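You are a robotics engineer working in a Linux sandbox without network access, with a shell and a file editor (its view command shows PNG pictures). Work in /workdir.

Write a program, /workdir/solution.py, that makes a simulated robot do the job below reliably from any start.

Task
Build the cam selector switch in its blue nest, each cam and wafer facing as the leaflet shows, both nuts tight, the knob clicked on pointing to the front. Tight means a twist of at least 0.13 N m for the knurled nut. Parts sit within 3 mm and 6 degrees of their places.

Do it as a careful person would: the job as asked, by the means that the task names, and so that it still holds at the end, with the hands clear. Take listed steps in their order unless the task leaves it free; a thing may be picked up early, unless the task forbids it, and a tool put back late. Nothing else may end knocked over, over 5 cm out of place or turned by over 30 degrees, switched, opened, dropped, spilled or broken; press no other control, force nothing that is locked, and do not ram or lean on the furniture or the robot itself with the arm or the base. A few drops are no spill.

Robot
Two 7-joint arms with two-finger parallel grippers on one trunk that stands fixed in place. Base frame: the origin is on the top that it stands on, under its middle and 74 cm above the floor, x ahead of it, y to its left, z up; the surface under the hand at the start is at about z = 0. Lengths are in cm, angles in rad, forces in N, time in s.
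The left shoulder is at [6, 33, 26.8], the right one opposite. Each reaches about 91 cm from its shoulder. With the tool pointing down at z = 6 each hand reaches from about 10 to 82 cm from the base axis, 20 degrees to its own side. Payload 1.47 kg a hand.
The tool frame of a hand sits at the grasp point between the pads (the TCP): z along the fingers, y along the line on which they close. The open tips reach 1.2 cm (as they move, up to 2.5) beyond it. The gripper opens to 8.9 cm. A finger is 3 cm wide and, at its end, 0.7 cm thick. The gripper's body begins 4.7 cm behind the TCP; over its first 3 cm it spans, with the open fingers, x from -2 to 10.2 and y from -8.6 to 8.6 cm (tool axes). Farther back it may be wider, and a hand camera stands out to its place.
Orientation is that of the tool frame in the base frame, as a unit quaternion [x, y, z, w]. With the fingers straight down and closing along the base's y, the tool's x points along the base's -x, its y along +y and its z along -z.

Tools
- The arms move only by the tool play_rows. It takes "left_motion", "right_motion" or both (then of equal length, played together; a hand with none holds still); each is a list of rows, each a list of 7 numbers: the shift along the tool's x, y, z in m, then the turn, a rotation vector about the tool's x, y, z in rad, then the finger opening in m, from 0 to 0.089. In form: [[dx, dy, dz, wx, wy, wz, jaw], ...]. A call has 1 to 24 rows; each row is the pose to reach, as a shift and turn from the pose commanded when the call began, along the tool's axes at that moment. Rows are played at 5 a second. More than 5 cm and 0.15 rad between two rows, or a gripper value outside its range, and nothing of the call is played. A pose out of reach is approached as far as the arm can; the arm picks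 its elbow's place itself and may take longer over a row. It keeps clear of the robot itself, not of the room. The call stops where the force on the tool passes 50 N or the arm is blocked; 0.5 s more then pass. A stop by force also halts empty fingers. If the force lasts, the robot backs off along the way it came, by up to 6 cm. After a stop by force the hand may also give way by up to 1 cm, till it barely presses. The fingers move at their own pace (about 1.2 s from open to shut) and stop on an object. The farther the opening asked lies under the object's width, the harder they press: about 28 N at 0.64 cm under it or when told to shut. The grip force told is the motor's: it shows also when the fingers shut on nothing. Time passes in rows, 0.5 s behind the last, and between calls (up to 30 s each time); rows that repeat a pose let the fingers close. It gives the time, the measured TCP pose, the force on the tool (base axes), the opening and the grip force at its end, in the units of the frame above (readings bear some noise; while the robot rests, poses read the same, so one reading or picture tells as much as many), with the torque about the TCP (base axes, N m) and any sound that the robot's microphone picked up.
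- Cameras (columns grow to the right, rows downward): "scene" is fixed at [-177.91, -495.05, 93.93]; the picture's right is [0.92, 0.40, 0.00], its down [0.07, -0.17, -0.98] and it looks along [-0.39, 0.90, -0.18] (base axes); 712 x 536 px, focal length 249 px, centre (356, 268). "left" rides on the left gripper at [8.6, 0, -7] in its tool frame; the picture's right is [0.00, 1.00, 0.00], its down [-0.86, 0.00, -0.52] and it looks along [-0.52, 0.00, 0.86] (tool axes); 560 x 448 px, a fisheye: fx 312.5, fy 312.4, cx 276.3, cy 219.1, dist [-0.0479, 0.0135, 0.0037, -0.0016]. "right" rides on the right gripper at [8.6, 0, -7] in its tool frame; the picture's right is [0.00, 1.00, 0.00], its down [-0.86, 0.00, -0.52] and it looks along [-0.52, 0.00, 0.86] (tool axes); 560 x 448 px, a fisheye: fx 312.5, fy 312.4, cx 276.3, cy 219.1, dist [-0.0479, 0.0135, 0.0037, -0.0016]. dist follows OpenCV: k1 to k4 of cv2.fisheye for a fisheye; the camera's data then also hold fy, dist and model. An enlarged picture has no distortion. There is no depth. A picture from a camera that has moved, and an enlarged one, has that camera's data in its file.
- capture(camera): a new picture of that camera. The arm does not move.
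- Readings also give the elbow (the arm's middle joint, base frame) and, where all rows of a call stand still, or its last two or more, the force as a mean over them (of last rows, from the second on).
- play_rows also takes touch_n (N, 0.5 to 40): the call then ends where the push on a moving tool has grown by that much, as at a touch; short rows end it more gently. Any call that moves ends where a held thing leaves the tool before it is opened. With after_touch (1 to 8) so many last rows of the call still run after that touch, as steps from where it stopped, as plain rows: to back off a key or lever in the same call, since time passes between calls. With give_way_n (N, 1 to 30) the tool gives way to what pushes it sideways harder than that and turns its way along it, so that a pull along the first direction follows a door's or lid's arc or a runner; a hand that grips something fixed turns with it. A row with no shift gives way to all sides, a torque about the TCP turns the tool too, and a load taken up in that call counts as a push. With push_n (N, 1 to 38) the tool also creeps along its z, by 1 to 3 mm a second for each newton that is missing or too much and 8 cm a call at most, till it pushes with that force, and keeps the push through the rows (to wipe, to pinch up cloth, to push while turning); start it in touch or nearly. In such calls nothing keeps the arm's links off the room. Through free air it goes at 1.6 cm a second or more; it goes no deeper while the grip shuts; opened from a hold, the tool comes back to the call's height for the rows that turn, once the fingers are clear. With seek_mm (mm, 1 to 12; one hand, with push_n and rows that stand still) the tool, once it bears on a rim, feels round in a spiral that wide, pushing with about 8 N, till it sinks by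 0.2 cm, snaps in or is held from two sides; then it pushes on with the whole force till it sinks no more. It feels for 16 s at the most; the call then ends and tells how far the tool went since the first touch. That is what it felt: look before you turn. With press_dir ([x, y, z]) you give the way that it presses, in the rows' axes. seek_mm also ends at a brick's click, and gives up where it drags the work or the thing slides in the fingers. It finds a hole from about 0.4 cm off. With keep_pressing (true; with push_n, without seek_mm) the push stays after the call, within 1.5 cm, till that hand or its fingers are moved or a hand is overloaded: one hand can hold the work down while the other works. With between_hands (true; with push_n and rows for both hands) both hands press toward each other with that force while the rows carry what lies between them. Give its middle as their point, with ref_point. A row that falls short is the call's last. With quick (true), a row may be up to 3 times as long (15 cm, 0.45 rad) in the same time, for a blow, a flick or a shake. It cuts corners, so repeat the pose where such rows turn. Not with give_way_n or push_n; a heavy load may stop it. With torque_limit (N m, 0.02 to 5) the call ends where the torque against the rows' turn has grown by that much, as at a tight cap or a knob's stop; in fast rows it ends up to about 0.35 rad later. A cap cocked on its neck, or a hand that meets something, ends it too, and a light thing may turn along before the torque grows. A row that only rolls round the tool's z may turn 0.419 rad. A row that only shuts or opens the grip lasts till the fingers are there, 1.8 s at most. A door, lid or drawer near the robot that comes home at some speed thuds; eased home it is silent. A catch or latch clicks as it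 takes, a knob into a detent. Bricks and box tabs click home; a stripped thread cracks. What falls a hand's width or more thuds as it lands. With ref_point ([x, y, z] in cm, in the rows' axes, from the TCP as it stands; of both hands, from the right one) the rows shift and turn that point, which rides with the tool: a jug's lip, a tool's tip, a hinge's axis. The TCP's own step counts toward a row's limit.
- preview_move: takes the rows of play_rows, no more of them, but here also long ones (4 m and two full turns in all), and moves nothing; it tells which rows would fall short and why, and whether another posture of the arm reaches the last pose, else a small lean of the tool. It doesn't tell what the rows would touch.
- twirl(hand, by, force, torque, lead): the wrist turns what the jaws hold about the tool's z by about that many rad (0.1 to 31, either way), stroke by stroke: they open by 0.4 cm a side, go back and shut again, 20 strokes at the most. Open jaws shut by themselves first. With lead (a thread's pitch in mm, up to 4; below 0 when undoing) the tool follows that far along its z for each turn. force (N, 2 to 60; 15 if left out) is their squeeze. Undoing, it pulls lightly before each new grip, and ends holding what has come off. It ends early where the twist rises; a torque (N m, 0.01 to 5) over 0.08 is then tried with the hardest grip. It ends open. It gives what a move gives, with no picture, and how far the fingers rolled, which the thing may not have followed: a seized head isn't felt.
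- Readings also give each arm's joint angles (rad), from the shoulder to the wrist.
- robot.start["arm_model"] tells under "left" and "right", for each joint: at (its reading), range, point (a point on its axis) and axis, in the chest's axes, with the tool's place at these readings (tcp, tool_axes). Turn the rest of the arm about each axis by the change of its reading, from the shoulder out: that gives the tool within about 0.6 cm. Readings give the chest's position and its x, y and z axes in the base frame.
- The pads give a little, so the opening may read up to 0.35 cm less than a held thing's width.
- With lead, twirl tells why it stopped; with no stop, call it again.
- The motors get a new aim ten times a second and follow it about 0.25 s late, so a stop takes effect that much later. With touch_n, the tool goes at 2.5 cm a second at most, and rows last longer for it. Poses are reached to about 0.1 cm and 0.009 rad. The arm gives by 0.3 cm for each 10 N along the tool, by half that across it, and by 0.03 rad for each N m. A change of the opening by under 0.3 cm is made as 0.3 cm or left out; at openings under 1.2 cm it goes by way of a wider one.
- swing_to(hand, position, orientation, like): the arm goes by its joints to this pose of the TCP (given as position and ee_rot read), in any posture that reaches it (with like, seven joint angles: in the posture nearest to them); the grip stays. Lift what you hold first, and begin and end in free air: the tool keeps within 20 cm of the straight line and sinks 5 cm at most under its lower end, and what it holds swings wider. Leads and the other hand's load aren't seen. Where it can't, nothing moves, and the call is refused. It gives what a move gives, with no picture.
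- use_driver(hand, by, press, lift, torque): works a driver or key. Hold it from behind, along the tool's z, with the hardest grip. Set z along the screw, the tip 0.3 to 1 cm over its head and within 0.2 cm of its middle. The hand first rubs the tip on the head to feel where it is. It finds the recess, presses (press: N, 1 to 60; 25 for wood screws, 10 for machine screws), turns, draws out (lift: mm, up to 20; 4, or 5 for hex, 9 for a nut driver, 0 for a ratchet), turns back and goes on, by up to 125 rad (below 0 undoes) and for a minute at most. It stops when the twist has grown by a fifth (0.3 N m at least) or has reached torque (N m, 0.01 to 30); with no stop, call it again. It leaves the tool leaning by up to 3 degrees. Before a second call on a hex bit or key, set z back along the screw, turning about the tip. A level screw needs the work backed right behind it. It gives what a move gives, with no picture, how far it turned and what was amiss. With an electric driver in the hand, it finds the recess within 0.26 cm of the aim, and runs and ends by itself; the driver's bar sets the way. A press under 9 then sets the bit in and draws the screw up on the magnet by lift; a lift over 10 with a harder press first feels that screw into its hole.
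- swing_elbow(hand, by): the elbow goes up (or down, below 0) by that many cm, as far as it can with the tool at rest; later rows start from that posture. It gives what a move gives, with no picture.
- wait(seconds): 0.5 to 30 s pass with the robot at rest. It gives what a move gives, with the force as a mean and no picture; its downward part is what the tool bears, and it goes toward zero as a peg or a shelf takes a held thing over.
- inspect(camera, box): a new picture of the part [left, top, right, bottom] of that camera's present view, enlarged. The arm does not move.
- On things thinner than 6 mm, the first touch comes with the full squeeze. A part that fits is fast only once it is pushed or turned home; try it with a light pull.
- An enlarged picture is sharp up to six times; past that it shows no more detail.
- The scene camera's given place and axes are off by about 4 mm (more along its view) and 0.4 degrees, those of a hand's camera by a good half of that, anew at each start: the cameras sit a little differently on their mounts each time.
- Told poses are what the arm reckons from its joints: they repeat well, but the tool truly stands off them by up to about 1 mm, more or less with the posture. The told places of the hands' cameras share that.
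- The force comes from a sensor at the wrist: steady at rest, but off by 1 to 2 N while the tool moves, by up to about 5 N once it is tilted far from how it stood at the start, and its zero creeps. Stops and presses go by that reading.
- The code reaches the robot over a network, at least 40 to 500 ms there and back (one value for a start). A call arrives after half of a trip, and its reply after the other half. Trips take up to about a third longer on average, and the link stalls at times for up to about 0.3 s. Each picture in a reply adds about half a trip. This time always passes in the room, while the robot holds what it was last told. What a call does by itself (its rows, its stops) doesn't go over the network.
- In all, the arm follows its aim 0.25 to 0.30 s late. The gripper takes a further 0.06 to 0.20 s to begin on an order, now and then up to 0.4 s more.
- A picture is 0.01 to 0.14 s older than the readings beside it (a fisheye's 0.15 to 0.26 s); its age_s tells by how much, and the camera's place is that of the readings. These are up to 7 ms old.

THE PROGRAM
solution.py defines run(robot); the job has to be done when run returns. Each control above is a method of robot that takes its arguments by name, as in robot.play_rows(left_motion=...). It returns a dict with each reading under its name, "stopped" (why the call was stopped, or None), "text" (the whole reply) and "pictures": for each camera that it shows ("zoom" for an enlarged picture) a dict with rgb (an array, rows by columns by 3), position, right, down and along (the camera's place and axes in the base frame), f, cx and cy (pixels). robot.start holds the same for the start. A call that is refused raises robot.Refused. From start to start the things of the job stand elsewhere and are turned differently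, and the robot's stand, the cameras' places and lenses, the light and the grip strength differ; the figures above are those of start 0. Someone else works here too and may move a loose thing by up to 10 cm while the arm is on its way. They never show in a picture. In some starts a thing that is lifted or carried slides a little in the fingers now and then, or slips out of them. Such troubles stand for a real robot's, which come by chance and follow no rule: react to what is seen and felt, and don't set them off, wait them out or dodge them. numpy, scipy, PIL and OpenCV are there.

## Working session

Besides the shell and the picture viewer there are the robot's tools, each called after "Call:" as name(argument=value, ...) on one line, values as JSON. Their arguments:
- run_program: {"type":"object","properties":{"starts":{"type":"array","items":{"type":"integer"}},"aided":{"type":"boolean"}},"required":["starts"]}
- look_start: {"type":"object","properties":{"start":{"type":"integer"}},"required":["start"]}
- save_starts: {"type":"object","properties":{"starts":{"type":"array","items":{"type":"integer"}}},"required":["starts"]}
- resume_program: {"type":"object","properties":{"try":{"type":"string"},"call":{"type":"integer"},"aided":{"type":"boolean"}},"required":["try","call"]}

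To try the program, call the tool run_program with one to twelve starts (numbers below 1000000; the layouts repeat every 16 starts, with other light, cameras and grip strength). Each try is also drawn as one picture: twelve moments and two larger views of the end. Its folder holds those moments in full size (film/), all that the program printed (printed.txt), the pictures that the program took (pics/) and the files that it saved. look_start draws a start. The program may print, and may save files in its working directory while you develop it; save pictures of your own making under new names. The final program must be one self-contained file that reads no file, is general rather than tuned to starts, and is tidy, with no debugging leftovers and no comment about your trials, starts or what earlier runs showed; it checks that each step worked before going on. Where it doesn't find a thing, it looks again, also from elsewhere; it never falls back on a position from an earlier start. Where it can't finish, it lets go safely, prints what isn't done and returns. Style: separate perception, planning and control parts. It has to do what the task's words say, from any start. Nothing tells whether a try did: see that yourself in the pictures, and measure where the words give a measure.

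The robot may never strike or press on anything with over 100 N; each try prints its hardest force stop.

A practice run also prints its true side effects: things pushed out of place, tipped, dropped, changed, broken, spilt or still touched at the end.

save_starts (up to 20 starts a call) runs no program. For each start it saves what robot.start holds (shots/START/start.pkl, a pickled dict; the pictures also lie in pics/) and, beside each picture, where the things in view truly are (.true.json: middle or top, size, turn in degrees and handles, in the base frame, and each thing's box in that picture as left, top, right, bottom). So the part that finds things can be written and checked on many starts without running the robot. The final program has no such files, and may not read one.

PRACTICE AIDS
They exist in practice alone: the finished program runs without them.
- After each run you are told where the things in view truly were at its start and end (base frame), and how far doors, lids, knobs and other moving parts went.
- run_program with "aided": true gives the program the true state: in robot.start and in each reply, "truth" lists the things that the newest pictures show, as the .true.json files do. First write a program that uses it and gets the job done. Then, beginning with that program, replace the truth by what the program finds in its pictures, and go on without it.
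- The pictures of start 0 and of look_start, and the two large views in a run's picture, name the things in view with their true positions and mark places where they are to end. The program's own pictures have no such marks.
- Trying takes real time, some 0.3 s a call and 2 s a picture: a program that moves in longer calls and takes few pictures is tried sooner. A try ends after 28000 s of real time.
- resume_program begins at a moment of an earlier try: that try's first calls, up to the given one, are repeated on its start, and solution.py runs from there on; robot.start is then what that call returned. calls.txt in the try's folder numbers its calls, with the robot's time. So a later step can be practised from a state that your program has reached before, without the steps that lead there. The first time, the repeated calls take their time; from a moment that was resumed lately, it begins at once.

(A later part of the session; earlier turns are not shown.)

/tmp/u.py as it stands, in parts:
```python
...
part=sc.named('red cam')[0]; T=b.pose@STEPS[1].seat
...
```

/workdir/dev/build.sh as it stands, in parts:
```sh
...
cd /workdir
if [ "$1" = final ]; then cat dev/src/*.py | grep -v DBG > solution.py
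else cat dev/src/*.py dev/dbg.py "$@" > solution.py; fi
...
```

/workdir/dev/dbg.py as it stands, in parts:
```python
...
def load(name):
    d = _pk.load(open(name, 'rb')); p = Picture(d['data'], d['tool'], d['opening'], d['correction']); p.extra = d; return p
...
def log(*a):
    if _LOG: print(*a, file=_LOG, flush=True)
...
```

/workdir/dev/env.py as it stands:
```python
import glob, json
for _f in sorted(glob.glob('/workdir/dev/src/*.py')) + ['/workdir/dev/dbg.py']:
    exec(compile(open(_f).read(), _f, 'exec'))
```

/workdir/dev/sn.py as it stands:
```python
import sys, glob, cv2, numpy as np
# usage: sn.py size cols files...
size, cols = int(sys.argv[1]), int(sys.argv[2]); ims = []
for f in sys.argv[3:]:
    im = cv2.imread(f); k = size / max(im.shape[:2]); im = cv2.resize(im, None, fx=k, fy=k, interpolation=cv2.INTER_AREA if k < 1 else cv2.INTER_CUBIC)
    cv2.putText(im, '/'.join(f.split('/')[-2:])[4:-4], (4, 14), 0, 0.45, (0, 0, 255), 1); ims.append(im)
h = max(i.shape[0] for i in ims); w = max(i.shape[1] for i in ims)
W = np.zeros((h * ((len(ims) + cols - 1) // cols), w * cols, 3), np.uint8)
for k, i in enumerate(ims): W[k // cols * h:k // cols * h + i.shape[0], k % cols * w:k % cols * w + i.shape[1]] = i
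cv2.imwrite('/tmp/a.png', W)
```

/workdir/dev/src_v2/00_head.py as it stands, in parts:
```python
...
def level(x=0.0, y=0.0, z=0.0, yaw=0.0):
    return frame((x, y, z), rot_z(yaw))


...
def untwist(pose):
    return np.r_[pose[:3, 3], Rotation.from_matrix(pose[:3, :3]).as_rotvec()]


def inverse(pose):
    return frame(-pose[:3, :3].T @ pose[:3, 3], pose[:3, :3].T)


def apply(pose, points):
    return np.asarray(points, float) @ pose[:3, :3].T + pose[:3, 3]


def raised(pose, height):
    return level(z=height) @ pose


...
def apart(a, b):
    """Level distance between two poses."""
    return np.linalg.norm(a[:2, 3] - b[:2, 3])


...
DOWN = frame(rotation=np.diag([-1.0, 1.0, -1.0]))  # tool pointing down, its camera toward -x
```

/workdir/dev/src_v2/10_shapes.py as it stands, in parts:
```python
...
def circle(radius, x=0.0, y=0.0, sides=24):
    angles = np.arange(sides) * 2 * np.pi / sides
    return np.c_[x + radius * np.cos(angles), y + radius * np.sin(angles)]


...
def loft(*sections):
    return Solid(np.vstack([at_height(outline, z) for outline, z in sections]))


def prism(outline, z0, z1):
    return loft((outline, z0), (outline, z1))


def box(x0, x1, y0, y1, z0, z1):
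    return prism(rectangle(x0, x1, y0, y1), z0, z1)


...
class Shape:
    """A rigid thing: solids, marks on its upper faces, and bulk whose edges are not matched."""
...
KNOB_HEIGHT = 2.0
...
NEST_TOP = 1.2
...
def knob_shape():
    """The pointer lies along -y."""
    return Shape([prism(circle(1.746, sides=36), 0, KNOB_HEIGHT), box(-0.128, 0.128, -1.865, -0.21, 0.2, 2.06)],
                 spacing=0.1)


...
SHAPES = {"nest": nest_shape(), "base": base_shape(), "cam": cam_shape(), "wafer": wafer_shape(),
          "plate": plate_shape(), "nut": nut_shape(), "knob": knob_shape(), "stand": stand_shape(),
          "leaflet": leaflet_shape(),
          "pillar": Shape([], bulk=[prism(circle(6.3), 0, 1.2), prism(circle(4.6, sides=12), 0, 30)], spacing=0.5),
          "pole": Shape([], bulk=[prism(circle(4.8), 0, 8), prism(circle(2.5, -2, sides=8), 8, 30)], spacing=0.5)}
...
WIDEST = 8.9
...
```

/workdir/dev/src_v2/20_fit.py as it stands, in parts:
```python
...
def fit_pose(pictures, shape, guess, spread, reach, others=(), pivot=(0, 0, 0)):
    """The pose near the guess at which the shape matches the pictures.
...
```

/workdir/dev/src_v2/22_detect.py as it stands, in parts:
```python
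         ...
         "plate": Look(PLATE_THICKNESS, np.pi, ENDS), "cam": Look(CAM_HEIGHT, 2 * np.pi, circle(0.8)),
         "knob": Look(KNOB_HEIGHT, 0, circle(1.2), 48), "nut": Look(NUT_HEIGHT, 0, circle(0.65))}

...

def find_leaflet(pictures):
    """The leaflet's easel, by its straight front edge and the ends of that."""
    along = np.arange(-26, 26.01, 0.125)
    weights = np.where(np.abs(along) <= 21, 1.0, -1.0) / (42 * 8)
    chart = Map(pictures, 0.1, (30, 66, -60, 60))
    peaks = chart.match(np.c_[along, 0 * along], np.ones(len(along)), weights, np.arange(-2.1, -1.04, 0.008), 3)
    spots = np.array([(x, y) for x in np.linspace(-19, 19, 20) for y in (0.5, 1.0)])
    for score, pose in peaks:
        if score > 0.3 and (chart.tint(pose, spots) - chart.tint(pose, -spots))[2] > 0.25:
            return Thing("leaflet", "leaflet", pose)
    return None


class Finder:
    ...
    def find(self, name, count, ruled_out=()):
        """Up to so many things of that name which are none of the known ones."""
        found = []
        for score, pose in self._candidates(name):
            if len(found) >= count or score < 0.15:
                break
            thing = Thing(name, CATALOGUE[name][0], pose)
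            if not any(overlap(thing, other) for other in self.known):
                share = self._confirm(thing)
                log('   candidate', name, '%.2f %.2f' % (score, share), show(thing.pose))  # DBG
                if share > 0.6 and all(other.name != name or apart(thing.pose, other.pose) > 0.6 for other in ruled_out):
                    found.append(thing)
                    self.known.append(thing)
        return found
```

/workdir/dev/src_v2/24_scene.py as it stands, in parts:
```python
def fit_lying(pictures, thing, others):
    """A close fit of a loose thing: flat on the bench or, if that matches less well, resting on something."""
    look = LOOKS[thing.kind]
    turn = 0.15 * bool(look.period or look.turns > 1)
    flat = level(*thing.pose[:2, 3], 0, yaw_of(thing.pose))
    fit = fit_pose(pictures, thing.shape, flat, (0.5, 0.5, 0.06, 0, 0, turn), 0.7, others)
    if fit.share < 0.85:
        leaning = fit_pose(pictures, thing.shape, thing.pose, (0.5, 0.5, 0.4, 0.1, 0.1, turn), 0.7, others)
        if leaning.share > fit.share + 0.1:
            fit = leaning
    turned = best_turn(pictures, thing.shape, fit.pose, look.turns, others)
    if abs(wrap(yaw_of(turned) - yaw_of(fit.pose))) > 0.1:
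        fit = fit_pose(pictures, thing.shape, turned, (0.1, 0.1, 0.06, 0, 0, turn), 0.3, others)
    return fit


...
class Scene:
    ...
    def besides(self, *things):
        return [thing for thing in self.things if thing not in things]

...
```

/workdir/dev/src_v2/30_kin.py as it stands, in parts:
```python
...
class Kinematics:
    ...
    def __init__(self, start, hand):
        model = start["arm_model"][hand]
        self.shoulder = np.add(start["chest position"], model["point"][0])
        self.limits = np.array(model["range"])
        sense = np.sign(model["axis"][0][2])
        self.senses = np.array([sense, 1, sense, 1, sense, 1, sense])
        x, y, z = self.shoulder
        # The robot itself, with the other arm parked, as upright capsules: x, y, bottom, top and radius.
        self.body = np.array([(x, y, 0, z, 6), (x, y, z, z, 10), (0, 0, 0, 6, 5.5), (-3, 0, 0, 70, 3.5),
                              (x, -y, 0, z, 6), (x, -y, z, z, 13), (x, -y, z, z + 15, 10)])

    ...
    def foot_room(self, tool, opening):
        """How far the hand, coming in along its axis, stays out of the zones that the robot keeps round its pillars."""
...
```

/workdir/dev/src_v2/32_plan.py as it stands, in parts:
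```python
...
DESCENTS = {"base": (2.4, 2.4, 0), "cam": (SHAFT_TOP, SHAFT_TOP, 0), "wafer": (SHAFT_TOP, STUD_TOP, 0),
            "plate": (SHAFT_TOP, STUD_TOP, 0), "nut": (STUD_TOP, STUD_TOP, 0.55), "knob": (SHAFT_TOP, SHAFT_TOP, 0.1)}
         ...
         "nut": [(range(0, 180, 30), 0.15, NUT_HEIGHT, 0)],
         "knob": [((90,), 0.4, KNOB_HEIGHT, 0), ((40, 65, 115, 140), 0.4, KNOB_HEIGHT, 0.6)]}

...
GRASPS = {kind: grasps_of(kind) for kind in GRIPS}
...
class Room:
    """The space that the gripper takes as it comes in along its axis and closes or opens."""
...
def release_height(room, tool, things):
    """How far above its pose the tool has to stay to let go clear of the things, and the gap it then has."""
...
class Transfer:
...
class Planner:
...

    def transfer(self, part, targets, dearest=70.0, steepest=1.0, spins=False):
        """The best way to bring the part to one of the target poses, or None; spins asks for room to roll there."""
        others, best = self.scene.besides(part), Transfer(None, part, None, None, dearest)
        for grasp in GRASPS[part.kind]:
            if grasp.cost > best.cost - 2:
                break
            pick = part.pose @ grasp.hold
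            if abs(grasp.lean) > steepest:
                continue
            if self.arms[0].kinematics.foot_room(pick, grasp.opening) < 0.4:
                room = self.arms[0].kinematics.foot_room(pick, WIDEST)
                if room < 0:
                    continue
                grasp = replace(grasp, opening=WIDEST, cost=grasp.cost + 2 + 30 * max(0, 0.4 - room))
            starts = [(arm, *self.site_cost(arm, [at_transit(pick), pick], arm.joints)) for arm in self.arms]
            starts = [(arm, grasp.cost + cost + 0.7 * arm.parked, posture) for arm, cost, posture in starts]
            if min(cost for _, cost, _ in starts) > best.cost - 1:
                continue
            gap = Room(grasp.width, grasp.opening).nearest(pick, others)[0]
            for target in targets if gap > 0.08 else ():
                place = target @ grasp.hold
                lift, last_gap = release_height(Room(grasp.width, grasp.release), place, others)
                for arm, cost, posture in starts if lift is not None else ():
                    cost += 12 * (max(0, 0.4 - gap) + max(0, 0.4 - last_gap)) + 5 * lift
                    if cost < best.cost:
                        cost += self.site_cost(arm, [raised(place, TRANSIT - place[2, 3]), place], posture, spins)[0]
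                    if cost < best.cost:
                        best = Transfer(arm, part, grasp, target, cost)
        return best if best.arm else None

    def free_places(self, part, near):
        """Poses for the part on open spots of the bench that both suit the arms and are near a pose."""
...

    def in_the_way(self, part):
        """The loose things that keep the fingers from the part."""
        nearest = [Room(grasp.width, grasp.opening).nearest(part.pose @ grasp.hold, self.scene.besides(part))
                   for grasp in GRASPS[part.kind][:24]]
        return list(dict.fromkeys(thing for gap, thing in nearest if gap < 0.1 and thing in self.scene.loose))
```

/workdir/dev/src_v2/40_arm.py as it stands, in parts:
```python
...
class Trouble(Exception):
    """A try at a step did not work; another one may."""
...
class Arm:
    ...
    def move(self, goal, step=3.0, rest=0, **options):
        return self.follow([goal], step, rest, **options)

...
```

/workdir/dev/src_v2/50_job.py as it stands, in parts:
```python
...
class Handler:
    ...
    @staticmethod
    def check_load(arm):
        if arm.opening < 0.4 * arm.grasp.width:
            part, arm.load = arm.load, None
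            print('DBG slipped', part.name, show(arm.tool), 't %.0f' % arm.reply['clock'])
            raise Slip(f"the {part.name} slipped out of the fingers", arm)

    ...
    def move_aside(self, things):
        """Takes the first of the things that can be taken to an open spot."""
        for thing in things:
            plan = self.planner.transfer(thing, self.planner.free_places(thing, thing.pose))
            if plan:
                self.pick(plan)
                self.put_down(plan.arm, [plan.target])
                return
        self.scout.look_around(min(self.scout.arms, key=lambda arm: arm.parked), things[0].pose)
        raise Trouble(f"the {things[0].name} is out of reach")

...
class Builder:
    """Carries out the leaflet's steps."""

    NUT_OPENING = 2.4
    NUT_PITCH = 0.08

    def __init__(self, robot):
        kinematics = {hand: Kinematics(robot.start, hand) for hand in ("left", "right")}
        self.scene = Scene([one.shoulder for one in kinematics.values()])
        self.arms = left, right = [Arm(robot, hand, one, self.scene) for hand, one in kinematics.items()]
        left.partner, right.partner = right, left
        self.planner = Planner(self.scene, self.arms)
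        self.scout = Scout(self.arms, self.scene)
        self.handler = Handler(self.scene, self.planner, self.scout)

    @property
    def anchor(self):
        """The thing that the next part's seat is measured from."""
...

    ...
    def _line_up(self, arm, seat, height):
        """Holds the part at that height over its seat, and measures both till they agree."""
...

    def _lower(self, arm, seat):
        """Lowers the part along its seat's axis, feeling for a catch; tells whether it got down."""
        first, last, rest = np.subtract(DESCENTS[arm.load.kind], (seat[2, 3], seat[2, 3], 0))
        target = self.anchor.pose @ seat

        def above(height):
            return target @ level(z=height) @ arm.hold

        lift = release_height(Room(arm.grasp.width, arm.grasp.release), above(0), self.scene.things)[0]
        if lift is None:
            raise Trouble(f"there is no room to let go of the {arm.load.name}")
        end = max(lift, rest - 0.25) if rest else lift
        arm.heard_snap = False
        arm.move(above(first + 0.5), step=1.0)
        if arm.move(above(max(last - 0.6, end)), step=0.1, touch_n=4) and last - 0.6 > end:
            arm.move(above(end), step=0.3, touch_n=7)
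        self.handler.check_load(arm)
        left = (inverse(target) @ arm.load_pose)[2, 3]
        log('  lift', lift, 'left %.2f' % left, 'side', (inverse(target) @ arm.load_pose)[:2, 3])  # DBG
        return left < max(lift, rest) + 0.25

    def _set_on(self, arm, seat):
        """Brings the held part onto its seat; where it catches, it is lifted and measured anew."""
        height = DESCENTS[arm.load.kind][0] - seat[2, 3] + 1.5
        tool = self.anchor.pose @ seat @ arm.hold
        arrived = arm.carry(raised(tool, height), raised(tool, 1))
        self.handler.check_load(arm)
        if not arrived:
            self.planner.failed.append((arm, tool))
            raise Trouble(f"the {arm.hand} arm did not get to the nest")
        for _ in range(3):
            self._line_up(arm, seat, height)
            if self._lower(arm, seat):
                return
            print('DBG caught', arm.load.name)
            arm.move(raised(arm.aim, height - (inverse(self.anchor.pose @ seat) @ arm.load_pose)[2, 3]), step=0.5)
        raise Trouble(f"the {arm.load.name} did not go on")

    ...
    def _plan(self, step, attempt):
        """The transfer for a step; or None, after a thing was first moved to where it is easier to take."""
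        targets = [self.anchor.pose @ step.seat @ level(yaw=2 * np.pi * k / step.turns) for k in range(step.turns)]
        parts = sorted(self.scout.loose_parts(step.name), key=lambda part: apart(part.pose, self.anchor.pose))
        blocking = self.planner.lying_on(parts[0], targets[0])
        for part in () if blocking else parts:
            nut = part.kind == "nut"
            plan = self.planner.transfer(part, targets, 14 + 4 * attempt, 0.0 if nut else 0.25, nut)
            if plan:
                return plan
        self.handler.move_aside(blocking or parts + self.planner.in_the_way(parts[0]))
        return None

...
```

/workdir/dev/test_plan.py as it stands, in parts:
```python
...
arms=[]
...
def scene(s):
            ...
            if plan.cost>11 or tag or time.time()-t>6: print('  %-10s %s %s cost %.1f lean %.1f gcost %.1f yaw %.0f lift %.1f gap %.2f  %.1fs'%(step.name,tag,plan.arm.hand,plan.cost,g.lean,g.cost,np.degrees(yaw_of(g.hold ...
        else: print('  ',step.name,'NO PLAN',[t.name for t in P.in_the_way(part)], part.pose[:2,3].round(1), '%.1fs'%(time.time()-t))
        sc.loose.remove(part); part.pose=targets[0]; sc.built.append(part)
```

View /tmp/a.png

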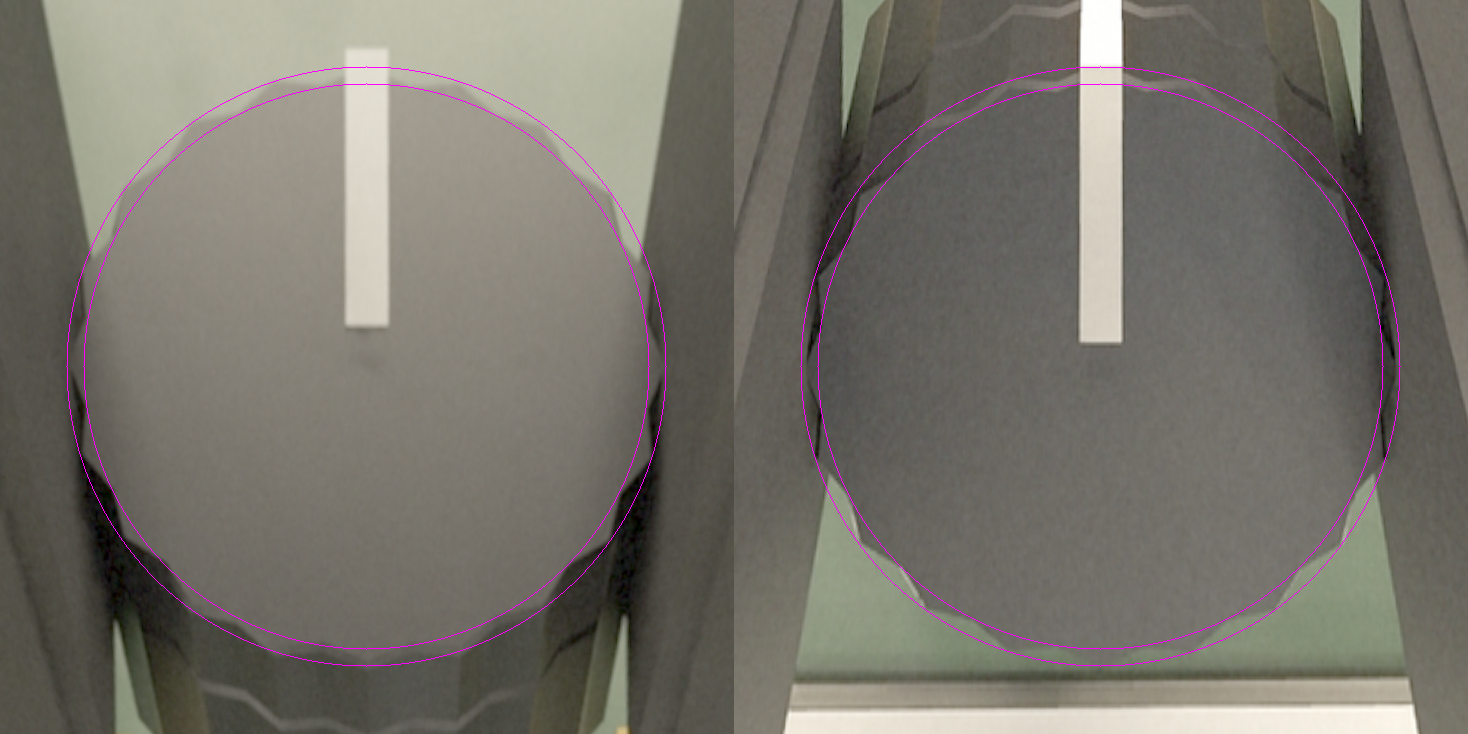

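```bash
cd /workdir; cat > /tmp/k.py <<'E'
exec(open('/workdir/dev/env.py').read())
import re
cases=[]
for f in sorted(glob.glob('runs/026_start*/log.txt')):
    L=open(f).read().split('PICK knob')
    for seg in L[1:]:
        a=re.search(r'snap (s\d+_pick)',seg); b=re.search(r'snap (s\d+_over)',seg)
        if a and b:
            d=f[:-7]; cases.append((load(d+a[1]+'.pkl'),load(d+b[1]+'.pkl')))
print(len(cases))
def flutes(r,k): return circle(r,sides=20)[k::2]
def test(name,shape):
    Z=[];H=[];sh=[]
    for p,o in cases:
        pose=p.extra['items'][0][1]
        f=fit_pose([p],shape,pose,(0.5,0.5,0.5,0,0,0.15),0.4)
        h0=o.extra['items'][0][1]
        h=fit_pose([o],shape,h0,(0.3,0.3,0.3,0.02,0.02,0.08),0.4,pivot=(0,0,1))
        ht=apply(inverse(o.tool),h.pose[:3,3])
        Z.append(f.pose[2,3]); H.append(np.r_[ht,untwist(inverse(o.tool@DOWN)@h.pose)[3:5]]); sh.append((f.share,h.share))
    H=np.array(H)
    print(name,'pick z %.3f %.3f'%(np.mean(Z),np.std(Z)),'held',H.mean(0),H.std(0),np.mean(sh,0),flush=True)
test('old',SHAPES['knob'])
ptr=box(-0.128,0.128,-1.865,-0.21,0.2,2.06)
for rt,rb in ((1.78,1.78),(1.78,1.8),(1.76,1.8),(1.77,1.82)):
    test((rt,rb),Shape([loft((flutes(rb,k),0),(flutes(rt,k),2.0)) for k in (0,1)]+[ptr],spacing=0.1))
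E
python3 /tmp/k.py
```

```text
12
old pick z 0.064 0.043 held [-0.099 -0.004  3.147  0.011  0.001] [0.046 0.011 0.039 0.029 0.02 ] [0.961 0.927]
(1.78, 1.78) pick z 0.084 0.026 held [-0.054 -0.006  3.108  0.005  0.007] [0.053 0.01  0.038 0.031 0.021] [0.994 0.948]
(1.78, 1.8) pick z 0.043 0.027 held [-0.107 -0.004  3.147  0.008  0.002] [0.049 0.009 0.041 0.029 0.02 ] [0.997 0.949]
(1.76, 1.8) pick z 0.113 0.026 held [-0.081 -0.004  3.105  0.01  -0.004] [0.048 0.009 0.043 0.027 0.021] [0.984 0.948]
(1.77, 1.82) pick z 0.034 0.029 held [-0.147 -0.003  3.165  0.012 -0.006] [0.048 0.008 0.042 0.027 0.021] [0.98  0.951]
```

```bash
cd /workdir; grep -n -E "PICK plate|lying|TROUBLE|candidate plate|snap" runs/026_start52/log.txt | sed -n '/PICK plate/,/PICK nut/p' | head -30 | cut -c1-200; grep -n "candidate plate" runs/026_start52/log.txt | head -3; cat runs/026_start52/printed.txt | cut -c1-200; grep -n -B3 -A3 "refused" runs/026_start56/log.txt | cut -c1-330 | head -40
```

```text
456:PICK plate left [27.340 -26.328 0.170 | yaw 48.62 tilt 0.00 0.00] hold [-0.233 -0.869 2.965 | yaw 75.00 tilt 0.00 0.00] lean 0.0 cost 11.8
462:  lying [27.138 -26.093 -0.027 | yaw 50.26 tilt 0.00 0.00] share 0.56
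463:     snap s031_pick
472:   candidate plate 0.48 0.85 [27.396 -26.098 1.212 | yaw 49.86 tilt 1.56 -3.54]
475:     snap s032_around
476:     snap s033_around
477:     snap s034_around
478:TROUBLE the plate is not where it was seen
509:   candidate plate 0.29 0.88 [27.399 -26.139 0.793 | yaw 49.27 tilt 0.91 5.15]
513:     snap s035_search
514:     snap s036_search
515:     snap s037_search
516:     snap s038_search
517:     snap s039_search
518:     snap s040_search
519:     snap s041_search
520:     snap s042_search
549:   candidate plate 0.49 0.80 [27.409 -26.278 0.163 | yaw 49.14 tilt 0.00 0.00]
553:     snap s043_search
554:     snap s044_search
555:     snap s045_search
556:     snap s046_search
557:     snap s047_search
558:     snap s048_search
559:     snap s049_search
560:     snap s050_search
561:PICK plate left [27.409 -26.278 0.163 | yaw 49.14 tilt 0.00 0.00] hold [-0.233 -0.869 2.965 | yaw 75.00 tilt 0.00 0.00] lean 0.0 cost 12.7
566:  lying [27.124 -26.088 -0.056 | yaw 50.54 tilt 0.00 0.00] share 0.58
567:     snap s051_pick
576:   candidate plate 0.49 0.86 [27.377 -26.094 1.191 | yaw 49.81 tilt 1.76 -3.84]
74:   candidate plate 0.47 0.82 [27.340 -26.328 0.170 | yaw 48.62 tilt 0.00 0.00]
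472:   candidate plate 0.48 0.85 [27.396 -26.098 1.212 | yaw 49.86 tilt 1.56 -3.54]
509:   candidate plate 0.29 0.88 [27.399 -26.139 0.793 | yaw 49.27 tilt 0.91 5.15]
DBG base seated 164 s
Trying again: the right arm does not get down to the red cam.
DBG slid red cam [ 0.224 -0.064  0.037  0.018  0.015  0.159] 1.00
DBG red cam seated 249 s
DBG wafer seated 291 s
DBG yellow cam seated 331 s
DBG wafer seated 373 s
DBG blue cam seated 422 s
DBG wafer seated 465 s
Trying again: the left arm did not get to the green cam.
DBG high carry green cam
DBG green cam seated 583 s
DBG wafer seated 622 s
Trying again: the plate is not where it was seen.
Trying again: the plate is not where it was seen.
DBG slipped plate [28.190 -27.370 8.020 | yaw 125.06 tilt 6.54 -11.36] t 898
Trying again: the plate slipped out of the fingers.
DBG plate seated 942 s
DBG tight 8 [0.17 0.18 0.19 0.2 ]
DBG nut seated 1070 s
DBG tight 11 [0.17 0.18 0.19 0.2 ]
DBG nut seated 1202 s
DBG high carry knob
DBG pressed [-10.9  -4.4  25.5] True
DBG knob seated 1270 s
The switch is built.
493-     r t 674.4 [15.640 -89.790 25.770 | yaw 99.49 tilt -0.06 -0.25] miss [-0.028  0.164  0.064] F [-0.4 -0.3  0.6] Mz -0.02 gap 8.88 
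494-     swing [-0.    -0.45   0.     2.3    0.     1.292  1.3  ] off 0.02
495-     l t 677.0 [40.660 32.950 28.770 | yaw -105.37 tilt -0.04 -0.32] miss [-0.056  0.023  0.008] F [ 0.2  0.1 -0.2] Mz 0.01 gap 3.0 
496:     swing refused [25.199 -29.016 20.000 | yaw 180.00 tilt 0.00 0.00] [-0.014 -0.449  0.016  2.3    0.002  1.29   1.3  ] [ 1.214  0.669  0.09   1.179 -0.058  1.296  1.3  ] it found no way there; nothing moved
497-     swing [ 0.637 -0.45   0.     2.3    0.     1.292  1.3  ] off 0.03
498-     l t 678.7 [33.820 12.300 28.770 | yaw -141.93 tilt -0.11 -0.04] miss [-0.093  0.059  0.008] F [-0.2 -0.2 -0.1] Mz 0.01 gap 3.0 
499:     swing refused [25.199 -29.016 20.000 | yaw 180.00 tilt 0.00 0.00] [ 0.607 -0.45   0.028  2.302  0.01   1.29   1.295] [ 1.214  0.669  0.09   1.179 -0.058  1.296  1.3  ] it found no way there; nothing moved
500-     swing [ 0.956 -0.45   0.     2.3    0.     1.292  1.295] off 0.04
501-     l t 680.1 [25.940 4.670 28.740 | yaw -160.66 tilt -0.21 -0.15] miss [-0.077  0.026  0.038] F [-0.1  0.  -0.7] Mz 0.01 gap 3.0 
502:     swing refused [25.199 -29.016 20.000 | yaw 180.00 tilt 0.00 0.00] [ 0.991 -0.45  -0.026  2.302 -0.016  1.29   1.311] [ 1.214  0.669  0.09   1.179 -0.058  1.296  1.3  ] it found no way there; nothing moved
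503-     swing [ 1.112 -0.45   0.     2.3    0.     1.292  0.   ] off 0.01
504-     l t 682.6 [21.350 1.950 28.740 | yaw 116.24 tilt -0.26 0.02] miss [-0.001  0.013  0.038] F [ 0.2  0.1 -0.4] Mz 0.01 gap 3.0 
505:     swing refused [25.199 -29.016 20.000 | yaw 180.00 tilt 0.00 0.00] [ 1.107 -0.45   0.007  2.302 -0.002  1.288  0.002] [ 1.214  0.669  0.09   1.179 -0.058  1.296  1.3  ] it found no way there; nothing moved
506-     swing [-0.    -0.45   0.     2.3    0.     1.292  0.002] off 0.0
507-     l t 685.0 [40.640 33.020 28.850 | yaw -179.89 tilt 0.11 0.00] miss [-0.012 -0.01  -0.072] F [ 0.1  0.1 -0.2] Mz 0.01 gap 3.0 
508:     swing refused [25.199 -29.016 20.000 | yaw 180.00 tilt 0.00 0.00] [ 0.    -0.449 -0.002  2.299  0.     1.293  0.002] [ 1.214  0.669  0.09   1.179 -0.058  1.296  1.3  ] it found no way there; nothing moved
509:     swing refused [25.199 -29.016 20.000 | yaw 180.00 tilt 0.00 0.00] [ 0.    -0.449 -0.002  2.299  0.     1.293  0.002] [ 0.86   0.77   0.691  1.161 -0.471  1.363  1.5  ] it found no way there; nothing moved
510-     swing [ 0.619 -0.45   0.     2.3    0.     1.292  0.002] off 0.0
511-     l t 687.0 [34.170 12.840 28.810 | yaw 144.62 tilt -0.18 -0.18] miss [-0.004  0.087 -0.032] F [ 0.4  0.  -0.1] Mz 0.0 gap 3.0 
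512:     swing refused [25.199 -29.016 20.000 | yaw 180.00 tilt 0.00 0.00] [ 0.623 -0.45   0.002  2.299 -0.005  1.293  0.007] [ 0.86   0.77   0.691  1.161 -0.471  1.363  1.5  ] it found no way there; nothing moved
513-     swing [ 0.626 -0.45   0.     2.3    0.     1.292  1.5  ] off 0.05
514-     l t 689.6 [34.110 12.740 28.760 | yaw -129.95 tilt 0.10 -0.21] miss [0.026 0.004 0.018] F [ 0.3  0.1 -0.1] Mz 0.01 gap 3.0 
515:     swing refused [25.199 -29.016 20.000 | yaw 180.00 tilt 0.00 0.00] [ 0.578 -0.449  0.04   2.299  0.016  1.293  1.484] [ 0.86   0.77   0.691  1.161 -0.471  1.363  1.5  ] it found no way there; nothing moved
516-     swing [ 0.936 -0.45   0.     2.3    0.     1.292  1.484] off 0.0
517-     l t 691.0 [26.540 5.090 28.770 | yaw -148.57 tilt 0.03 -0.11] miss [-0.027  0.016  0.008] F [ 0.1 -0.1 -0.3] Mz 0.0 gap 3.0 
518:     swing refused [25.199 -29.016 20.000 | yaw 180.00 tilt 0.00 0.00] [ 0.937 -0.447  0.     2.299  0.     1.293  1.484] [ 0.86   0.77   0.691  1.161 -0.471  1.363  1.5  ] it found no way there; nothing moved
519-     swing [-0.    -0.45   0.     2.3    0.     1.292  1.484] off 0.01
520-     l t 693.9 [40.660 33.000 28.750 | yaw -94.94 tilt 0.00 0.00] miss [-0.009  0.008  0.028] F [-0.1 -0.1 -0.3] Mz 0.0 gap 3.0 
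521:     swing refused [25.199 -29.016 20.000 | yaw 180.00 tilt 0.00 0.00] [-0.012 -0.449  0.01   2.3    0.003  1.29   1.482] [ 0.86   0.77   0.691  1.161 -0.471  1.363  1.5  ] it found no way there; nothing moved
522-     no route [-0.012 -0.449  0.01   2.3    0.003  1.29   1.482] [ 0.86   0.77   0.691  1.161 -0.471  1.363  1.5  ] None
523-     no route [-0.012 -0.449  0.01   2.3    0.003  1.29   1.482] [-2.203 -0.73  -2.598  1.168 -0.362  1.336  1.45 ] None
524-TROUBLE the left arm did not get to the nut
525-PICK nut left [25.199 -29.016 0.019 | yaw 0.00 tilt 0.00 0.00] hold [0.000 0.000 2.850 | yaw -150.00 tilt 0.00 0.00] lean 0.0 cost 5.7
526-     l t 695.5 [40.660 33.000 28.740 | yaw -94.94 tilt 0.00 0.00] miss [-0.009  0.008  0.038] F [-0.1  0.  -0.3] Mz 0.0 gap 3.0 
527:     swing refused [25.199 -29.016 20.000 | yaw -150.00 tilt 0.00 0.00] [-0.012 -0.449  0.009  2.3    0.003  1.29   1.482] [ 1.26   0.668  0.017  1.179 -0.011  1.295  1.8  ] it found no way there; nothing moved
528-     swing [-0.    -0.45   0.     2.3    0.     1.292  1.8  ] off 0.02
529-     l t 697.6 [40.680 33.000 28.750 | yaw -76.76 tilt 0.00 0.00] miss [-0.016  0.025  0.028] F [ 0.2  0.  -0.4] Mz 0.01 gap 3.0 
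530:     swing refused [25.199 -29.016 20.000 | yaw -150.00 tilt 0.00 0.00] [-0.024 -0.449  0.021  2.3    0.009  1.29   1.792] [ 1.26   0.668  0.017  1.179 -0.011  1.295  1.8  ] it found no way there; nothing moved
531-     swing [ 0.637 -0.45   0.     2.3    0.     1.292  1.792] off 0.03
532-     l t 699.4 [33.790 12.370 28.750 | yaw -113.92 tilt -0.06 0.10] miss [-0.061 -0.049  0.028] F [ 0.   0.  -0.1] Mz 0.0 gap 3.0 
```

```bash
cd /workdir; python3 dev/sn.py 500 3 runs/026_start52/s031_pick.jpg runs/026_start52/s033_around.jpg $(grep -E "snap s.*pick" runs/026_start52/log.txt | awk '{print "runs/026_start52/"$2".jpg"}' | sed -n '13p'); grep -E "PICK plate|lying" runs/026_start52/log.txt | sed -n '/PICK plate/,$p' | head -8 | cut -c1-200; grep -h -A8 "PICK plate" runs/026_start*/log.txt | grep lying | cut -c1-100
```

```text
PICK plate left [27.340 -26.328 0.170 | yaw 48.62 tilt 0.00 0.00] hold [-0.233 -0.869 2.965 | yaw 75.00 tilt 0.00 0.00] lean 0.0 cost 11.8
  lying [27.138 -26.093 -0.027 | yaw 50.26 tilt 0.00 0.00] share 0.56
PICK plate left [27.409 -26.278 0.163 | yaw 49.14 tilt 0.00 0.00] hold [-0.233 -0.869 2.965 | yaw 75.00 tilt 0.00 0.00] lean 0.0 cost 12.7
  lying [27.124 -26.088 -0.056 | yaw 50.54 tilt 0.00 0.00] share 0.58
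PICK plate left [27.423 -26.205 0.689 | yaw 48.65 tilt 1.86 8.39] hold [-0.357 -1.331 3.214 | yaw 75.00 tilt -2.95 -11.00] lean 0.2 cost 16.6
  lying [27.388 -26.148 1.218 | yaw 49.94 tilt 0.19 -1.92] share 0.95
PICK plate left [25.214 -27.187 1.039 | yaw 75.51 tilt 2.11 -3.11] hold [0.000 0.000 2.965 | yaw 90.00 tilt 0.00 0.00] lean 0.0 cost 5.1
  lying [25.274 -27.271 1.175 | yaw 75.63 tilt 0.24 -1.85] share 0.94
  lying [42.384 -16.905 0.064 | yaw 112.00 tilt 0.00 0.00] share 0.94
  lying [36.349 -2.892 0.648 | yaw 83.41 tilt 0.92 8.80] share 0.98
  lying [27.138 -26.093 -0.027 | yaw 50.26 tilt 0.00 0.00] share 0.56
  lying [27.124 -26.088 -0.056 | yaw 50.54 tilt 0.00 0.00] share 0.58
  lying [27.388 -26.148 1.218 | yaw 49.94 tilt 0.19 -1.92] share 0.95
  lying [25.274 -27.271 1.175 | yaw 75.63 tilt 0.24 -1.85] share 0.94
  lying [11.300 -5.857 0.093 | yaw 99.30 tilt 0.00 0.00] share 0.86
  lying [12.982 -5.934 0.066 | yaw 97.65 tilt 0.00 0.00] share 0.99
  lying [41.840 24.436 0.065 | yaw 21.64 tilt 0.00 0.00] share 0.98
  lying [15.174 -19.042 0.039 | yaw 144.23 tilt 0.00 0.00] share 0.85
```

View /tmp/a.png

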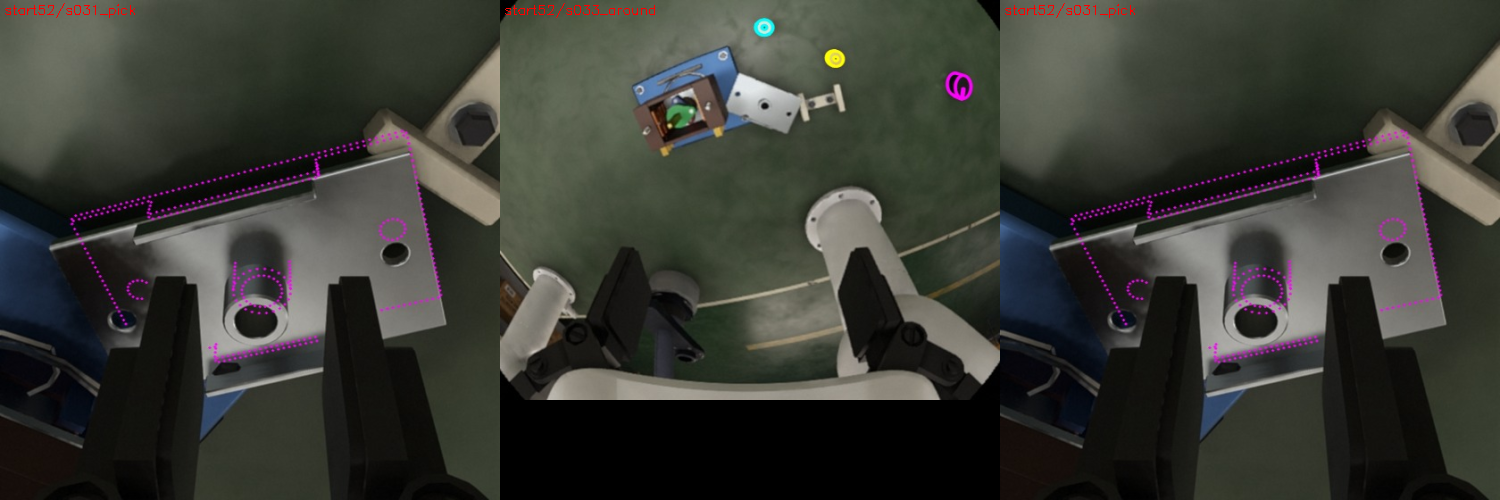

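```bash
cd /workdir; python3 - <<'E'
import re
def sub(f,a,b):
    p='dev/src/'+f; s=open(p).read(); assert s.count(a)==1,(f,a,s.count(a)); open(p,'w').write(s.replace(a,b))
# knob flutes
sub('10_shapes.py','''    """The pointer lies along -y."""
    return Shape([prism(circle(1.746, sides=36), 0, KNOB_HEIGHT), box(-0.128, 0.128, -1.865, -0.21, 0.2, 2.06)],
                 spacing=0.1)''','''    """It has twenty flutes; the pointer lies along -y."""
    flutes = [loft((circle(1.79, sides=20)[k::2], 0), (circle(1.78, sides=20)[k::2], KNOB_HEIGHT)) for k in (0, 1)]
    return Shape([*flutes, box(-0.128, 0.128, -1.865, -0.21, 0.2, 2.06)], spacing=0.1)''')
sub('22_detect.py','circle(1.2), 48)','circle(1.2), 40)')
sub('32_plan.py','[((90,), 0.4, KNOB_HEIGHT, 0), ((40, 65, 115, 140), 0.4, KNOB_HEIGHT, 0.6)]','[((81, 99), 0.4, KNOB_HEIGHT, 0), ((45, 63, 117, 135), 0.4, KNOB_HEIGHT, 0.6)]')
# lying on something
sub('22_detect.py','''    fit = fit_pose(pictures, thing.shape, flat, (0.5, 0.5, 0.06, 0, 0, turn), 0.7, others)
    if fit.share < 0.85:
        leaning = fit_pose(pictures, thing.shape, thing.pose, (0.5, 0.5, 0.4, 0.1, 0.1, turn), 0.7, others)
        if leaning.share > fit.share + 0.1:
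            fit = leaning
''','''    fit = fit_pose(pictures, thing.shape, flat, (0.5, 0.5, 0.03, 0, 0, turn), 0.7, others)
    if fit.share < 0.9:
        propped = max((fit_pose(pictures, thing.shape, guess, (0.5, 0.5, 0.4, 0.1, 0.1, turn), 0.7, others)
                       for guess in (thing.pose, raised(flat, NEST_TOP))), key=lambda fit: fit.share)
        if propped.share > fit.share + 0.08:
            fit = propped
''')
sub('22_detect.py','''all(other.name != name or apart(thing.pose, other.pose) > 0.6 for other in ruled_out):''','''not any(same_place(thing, other) for other in ruled_out):''')
sub('22_detect.py','''def find_leaflet(pictures):''','''def same_place(thing, other):
    return thing.name == other.name and np.linalg.norm((thing.pose - other.pose)[:3, 2:]) < 0.5


def find_leaflet(pictures):''')
sub('30_kin.py','(x, -y, z, z, 13)','(x, -y, z, z, 14.5)')
# planner
sub('32_plan.py','''    def transfer(self, part, targets, dearest=70.0, steepest=1.0, spins=False):
        """The best way to bring the part to one of the target poses, or None; spins asks for room to roll there."""
        others, best = self.scene.besides(part), Transfer(None, part, None, None, dearest)
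        for grasp in GRASPS[part.kind]:
            if grasp.cost > best.cost - 2:
                break
            pick = part.pose @ grasp.hold
            if abs(grasp.lean) > steepest:
                continue
            if self.arms[0].kinematics.foot_room(pick, grasp.opening) < 0.4:
                room = self.arms[0].kinematics.foot_room(pick, WIDEST)
                if room < 0:
                    continue
                grasp = replace(grasp, opening=WIDEST, cost=grasp.cost + 2 + 30 * max(0, 0.4 - room))
''','''    def _grasps(self, part, steepest):
        """The part's grasps, the cheapest first; at a pillar the fingers open wider to stay out of its zone."""
        found = []
        for grasp in GRASPS[part.kind]:
            for opening in (grasp.opening, 6.0, 7.5, WIDEST):
                if opening >= grasp.opening and abs(grasp.lean) <= steepest:
                    room = self.arms[0].kinematics.foot_room(part.pose @ grasp.hold, opening)
                    cost = grasp.cost + 0.3 * (opening - grasp.opening) + 30 * max(0, 0.5 - room)
                    found += [replace(grasp, opening=opening, cost=cost)] * int(room > 0)
                    if room > 0.5:
                        break
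        return sorted(found, key=lambda grasp: grasp.cost)

    def transfer(self, part, targets, dearest=70.0, steepest=1.0, spins=False, ignored=()):
        """The best way to bring the part to one of the target poses, or None; spins asks for room to roll there."""
        others, best = self.scene.besides(part, *ignored), Transfer(None, part, None, None, dearest)
        for grasp in self._grasps(part, steepest):
            if grasp.cost > best.cost - 2:
                break
            pick = part.pose @ grasp.hold
''')
sub('32_plan.py','''    def in_the_way(self, part):
        """The loose things that keep the fingers from the part."""
        nearest = [Room(grasp.width, grasp.opening).nearest(part.pose @ grasp.hold, self.scene.besides(part))
                   for grasp in GRASPS[part.kind][:24]]
        return list(dict.fromkeys(thing for gap, thing in nearest if gap < 0.1 and thing in self.scene.loose))
''','''    def relocation(self, part):
        """The transfer of the part to an open spot, or first that of a neighbour which keeps the fingers from it."""
        places = self.free_places(part, part.pose)
        plan = self.transfer(part, places)
        unhindered = self.transfer(part, places, plan.cost - 8 if plan else 70.0, ignored=self.scene.loose)
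        if unhindered:
            grasp = unhindered.grasp
            _, nearest = Room(grasp.width, grasp.opening).nearest(part.pose @ grasp.hold, self.scene.besides(part))
            if nearest in self.scene.loose:
                return self.transfer(nearest, self.free_places(nearest, nearest.pose)) or plan
        return plan
''')
sub('50_job.py','''            plan = self.planner.transfer(thing, self.planner.free_places(thing, thing.pose))
''','''            plan = self.planner.relocation(thing)
''')
sub('50_job.py','blocking or parts + self.planner.in_the_way(parts[0]))','blocking or parts)')
sub('50_job.py','''    def check_load(arm):
        if arm.opening''','''    def check_load(arm):
        if "left the tool" in (arm.stopped or ""):
            arm.move(arm.aim, rest=8)
        if arm.opening''')
sub('50_job.py','''    def _lower(self, arm, seat):
        """Lowers the part along its seat's axis, feeling for a catch; tells whether it got down."""
        first, last, rest = np.subtract(DESCENTS[arm.load.kind], (seat[2, 3], seat[2, 3], 0))
        target = self.anchor.pose @ seat

        def above(height):
            return target @ level(z=height) @ arm.hold

        lift = release_height(Room(arm.grasp.width, arm.grasp.release), above(0), self.scene.things)[0]
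        if lift is None:
            raise Trouble(f"there is no room to let go of the {arm.load.name}")
        end = max(lift, rest - 0.25) if rest else lift
        arm.heard_snap = False
        arm.move(above(first + 0.5), step=1.0)
        if arm.move(above(max(last - 0.6, end)), step=0.1, touch_n=4) and last - 0.6 > end:
            arm.move(above(end), step=0.3, touch_n=7)
        self.handler.check_load(arm)
        left = (inverse(target) @ arm.load_pose)[2, 3]
        log('  lift', lift, 'left %.2f' % left, 'side', (inverse(target) @ arm.load_pose)[:2, 3])  # DBG
        return left < max(lift, rest) + 0.25
''','''    def _lower(self, arm, seat, spread):
        """Lowers the part along its seat's axis; where it catches, tries that far aside. Tells whether it got down."""
        left, last, rest = np.subtract(DESCENTS[arm.load.kind], (seat[2, 3], seat[2, 3], 0))
        target = self.anchor.pose @ seat
        lift = release_height(Room(arm.grasp.width, arm.grasp.release), target @ arm.hold, self.scene.things)[0]
        if lift is None:
            raise Trouble(f"there is no room to let go of the {arm.load.name}")
        end = max(lift, rest - 0.25) if rest else lift
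        arm.heard_snap = False
        for nudge in self.NUDGES * spread:
            tool = target @ arm.hold @ level(*nudge)
            arm.move(raised(tool, left + 0.5), step=1.0)
            if arm.move(raised(tool, max(min(last - 0.6, left), end)), step=0.1, touch_n=4) and last - 0.6 > end:
                arm.move(raised(tool, end), step=0.3, touch_n=7)
            self.handler.check_load(arm)
            left = (inverse(target) @ arm.load_pose)[2, 3]
            log('  lift', lift, 'left %.2f' % left, 'side', (inverse(target) @ arm.load_pose)[:2, 3], 'nudge', nudge)  # DBG
            if left < max(lift, rest) + 0.25:
                return True
            print('DBG caught', arm.load.name, '%.2f' % left, nudge)
        return False
''')
sub('50_job.py','''        for _ in range(3):
            self._line_up(arm, seat, height)
            if self._lower(arm, seat):
                return
            print('DBG caught', arm.load.name)
''','''        for spread in (0.09, 0.16):
            self._line_up(arm, seat, height)
            if self._lower(arm, seat, spread):
                return
''')
sub('50_job.py','''    NUT_PITCH = 0.08
''','''    NUT_PITCH = 0.08
    # Shifts in the tool frame to try after a catch; first along x, where its camera judges least well.
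    NUDGES = np.array([(0, 0), (-1, 0), (1, 0), (0, 0.7), (0, -0.7)])
''')
E
sed -i 's/plan=P.transfer(part,P.free_places(part,part.pose)); tag=.RELOCATE./plan=P.relocation(part); tag="RELOCATE "+(plan.part.name if plan else "")/; s/\[t.name for t in P.in_the_way(part)\], //' dev/test_plan.py
for s in "0 1" "2 3" "4 5" "6 7" "8 9" "10 11" "12 13" "14 15"; do (OMP_NUM_THREADS=1 python3 dev/test_plan.py $s > /tmp/p_${s// /_}.txt 2>&1 &) ; done; nproc; sleep 150; cat /tmp/p_0_1.txt /tmp/p_2_3.txt /tmp/p_4_5.txt /tmp/p_6_7.txt /tmp/p_8_9.txt /tmp/p_10_11.txt /tmp/p_12_13.txt /tmp/p_14_15.txt; pgrep -f test_plan | wc -l
```

```text
2
start 0
Traceback (most recent call last):
  File "/workdir/dev/test_plan.py", line 29, in <module>
    plan=P.relocation(part); tag="RELOCATE "+(plan.part.name if plan else "")
         ^^^^^^^^^^^^
AttributeError: 'Planner' object has no attribute 'relocation'
start 2
Traceback (most recent call last):
  File "/workdir/dev/test_plan.py", line 29, in <module>
    plan=P.relocation(part); tag="RELOCATE "+(plan.part.name if plan else "")
         ^^^^^^^^^^^^
AttributeError: 'Planner' object has no attribute 'relocation'
start 4
Traceback (most recent call last):
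  File "/workdir/dev/test_plan.py", line 29, in <module>
    plan=P.relocation(part); tag="RELOCATE "+(plan.part.name if plan else "")
         ^^^^^^^^^^^^
AttributeError: 'Planner' object has no attribute 'relocation'
start 6
Traceback (most recent call last):
  File "/workdir/dev/test_plan.py", line 29, in <module>
    plan=P.relocation(part); tag="RELOCATE "+(plan.part.name if plan else "")
         ^^^^^^^^^^^^
AttributeError: 'Planner' object has no attribute 'relocation'
start 8
Traceback (most recent call last):
  File "/workdir/dev/test_plan.py", line 29, in <module>
    plan=P.relocation(part); tag="RELOCATE "+(plan.part.name if plan else "")
         ^^^^^^^^^^^^
AttributeError: 'Planner' object has no attribute 'relocation'
start 10
Traceback (most recent call last):
  File "/workdir/dev/test_plan.py", line 29, in <module>
    plan=P.relocation(part); tag="RELOCATE "+(plan.part.name if plan else "")
         ^^^^^^^^^^^^
AttributeError: 'Planner' object has no attribute 'relocation'
start 12
  red cam     left cost 8.8 lean 0.0 gcost 4.4 yaw -90 lift 0.2 gap 0.21  6.1s [ 29. -21.]
Traceback (most recent call last):
  File "/workdir/dev/test_plan.py", line 29, in <module>
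    plan=P.relocation(part); tag="RELOCATE "+(plan.part.name if plan else "")
         ^^^^^^^^^^^^
AttributeError: 'Planner' object has no attribute 'relocation'
start 14
Traceback (most recent call last):
  File "/workdir/dev/test_plan.py", line 29, in <module>
    plan=P.relocation(part); tag="RELOCATE "+(plan.part.name if plan else "")
         ^^^^^^^^^^^^
AttributeError: 'Planner' object has no attribute 'relocation'
0Traceback (most recent call last):
  File "<stdin>", line 13, in <module>
  File "<stdin>", line 3, in sub
AssertionError: ('22_detect.py', '    fit = fit_pose(pictures, thing.shape, flat, (0.5, 0.5, 0.06, 0, 0, turn), 0.7, others)\n    if fit.share < 0.85:\n        leaning = fit_pose(pictures, thing.shape, thing.pose, (0.5, 0.5, 0.4, 0.1, 0.1, turn), 0.7, others)\n        if leaning.share > fit.share + 0.1:\n            fit = leaning\n', 0)
```

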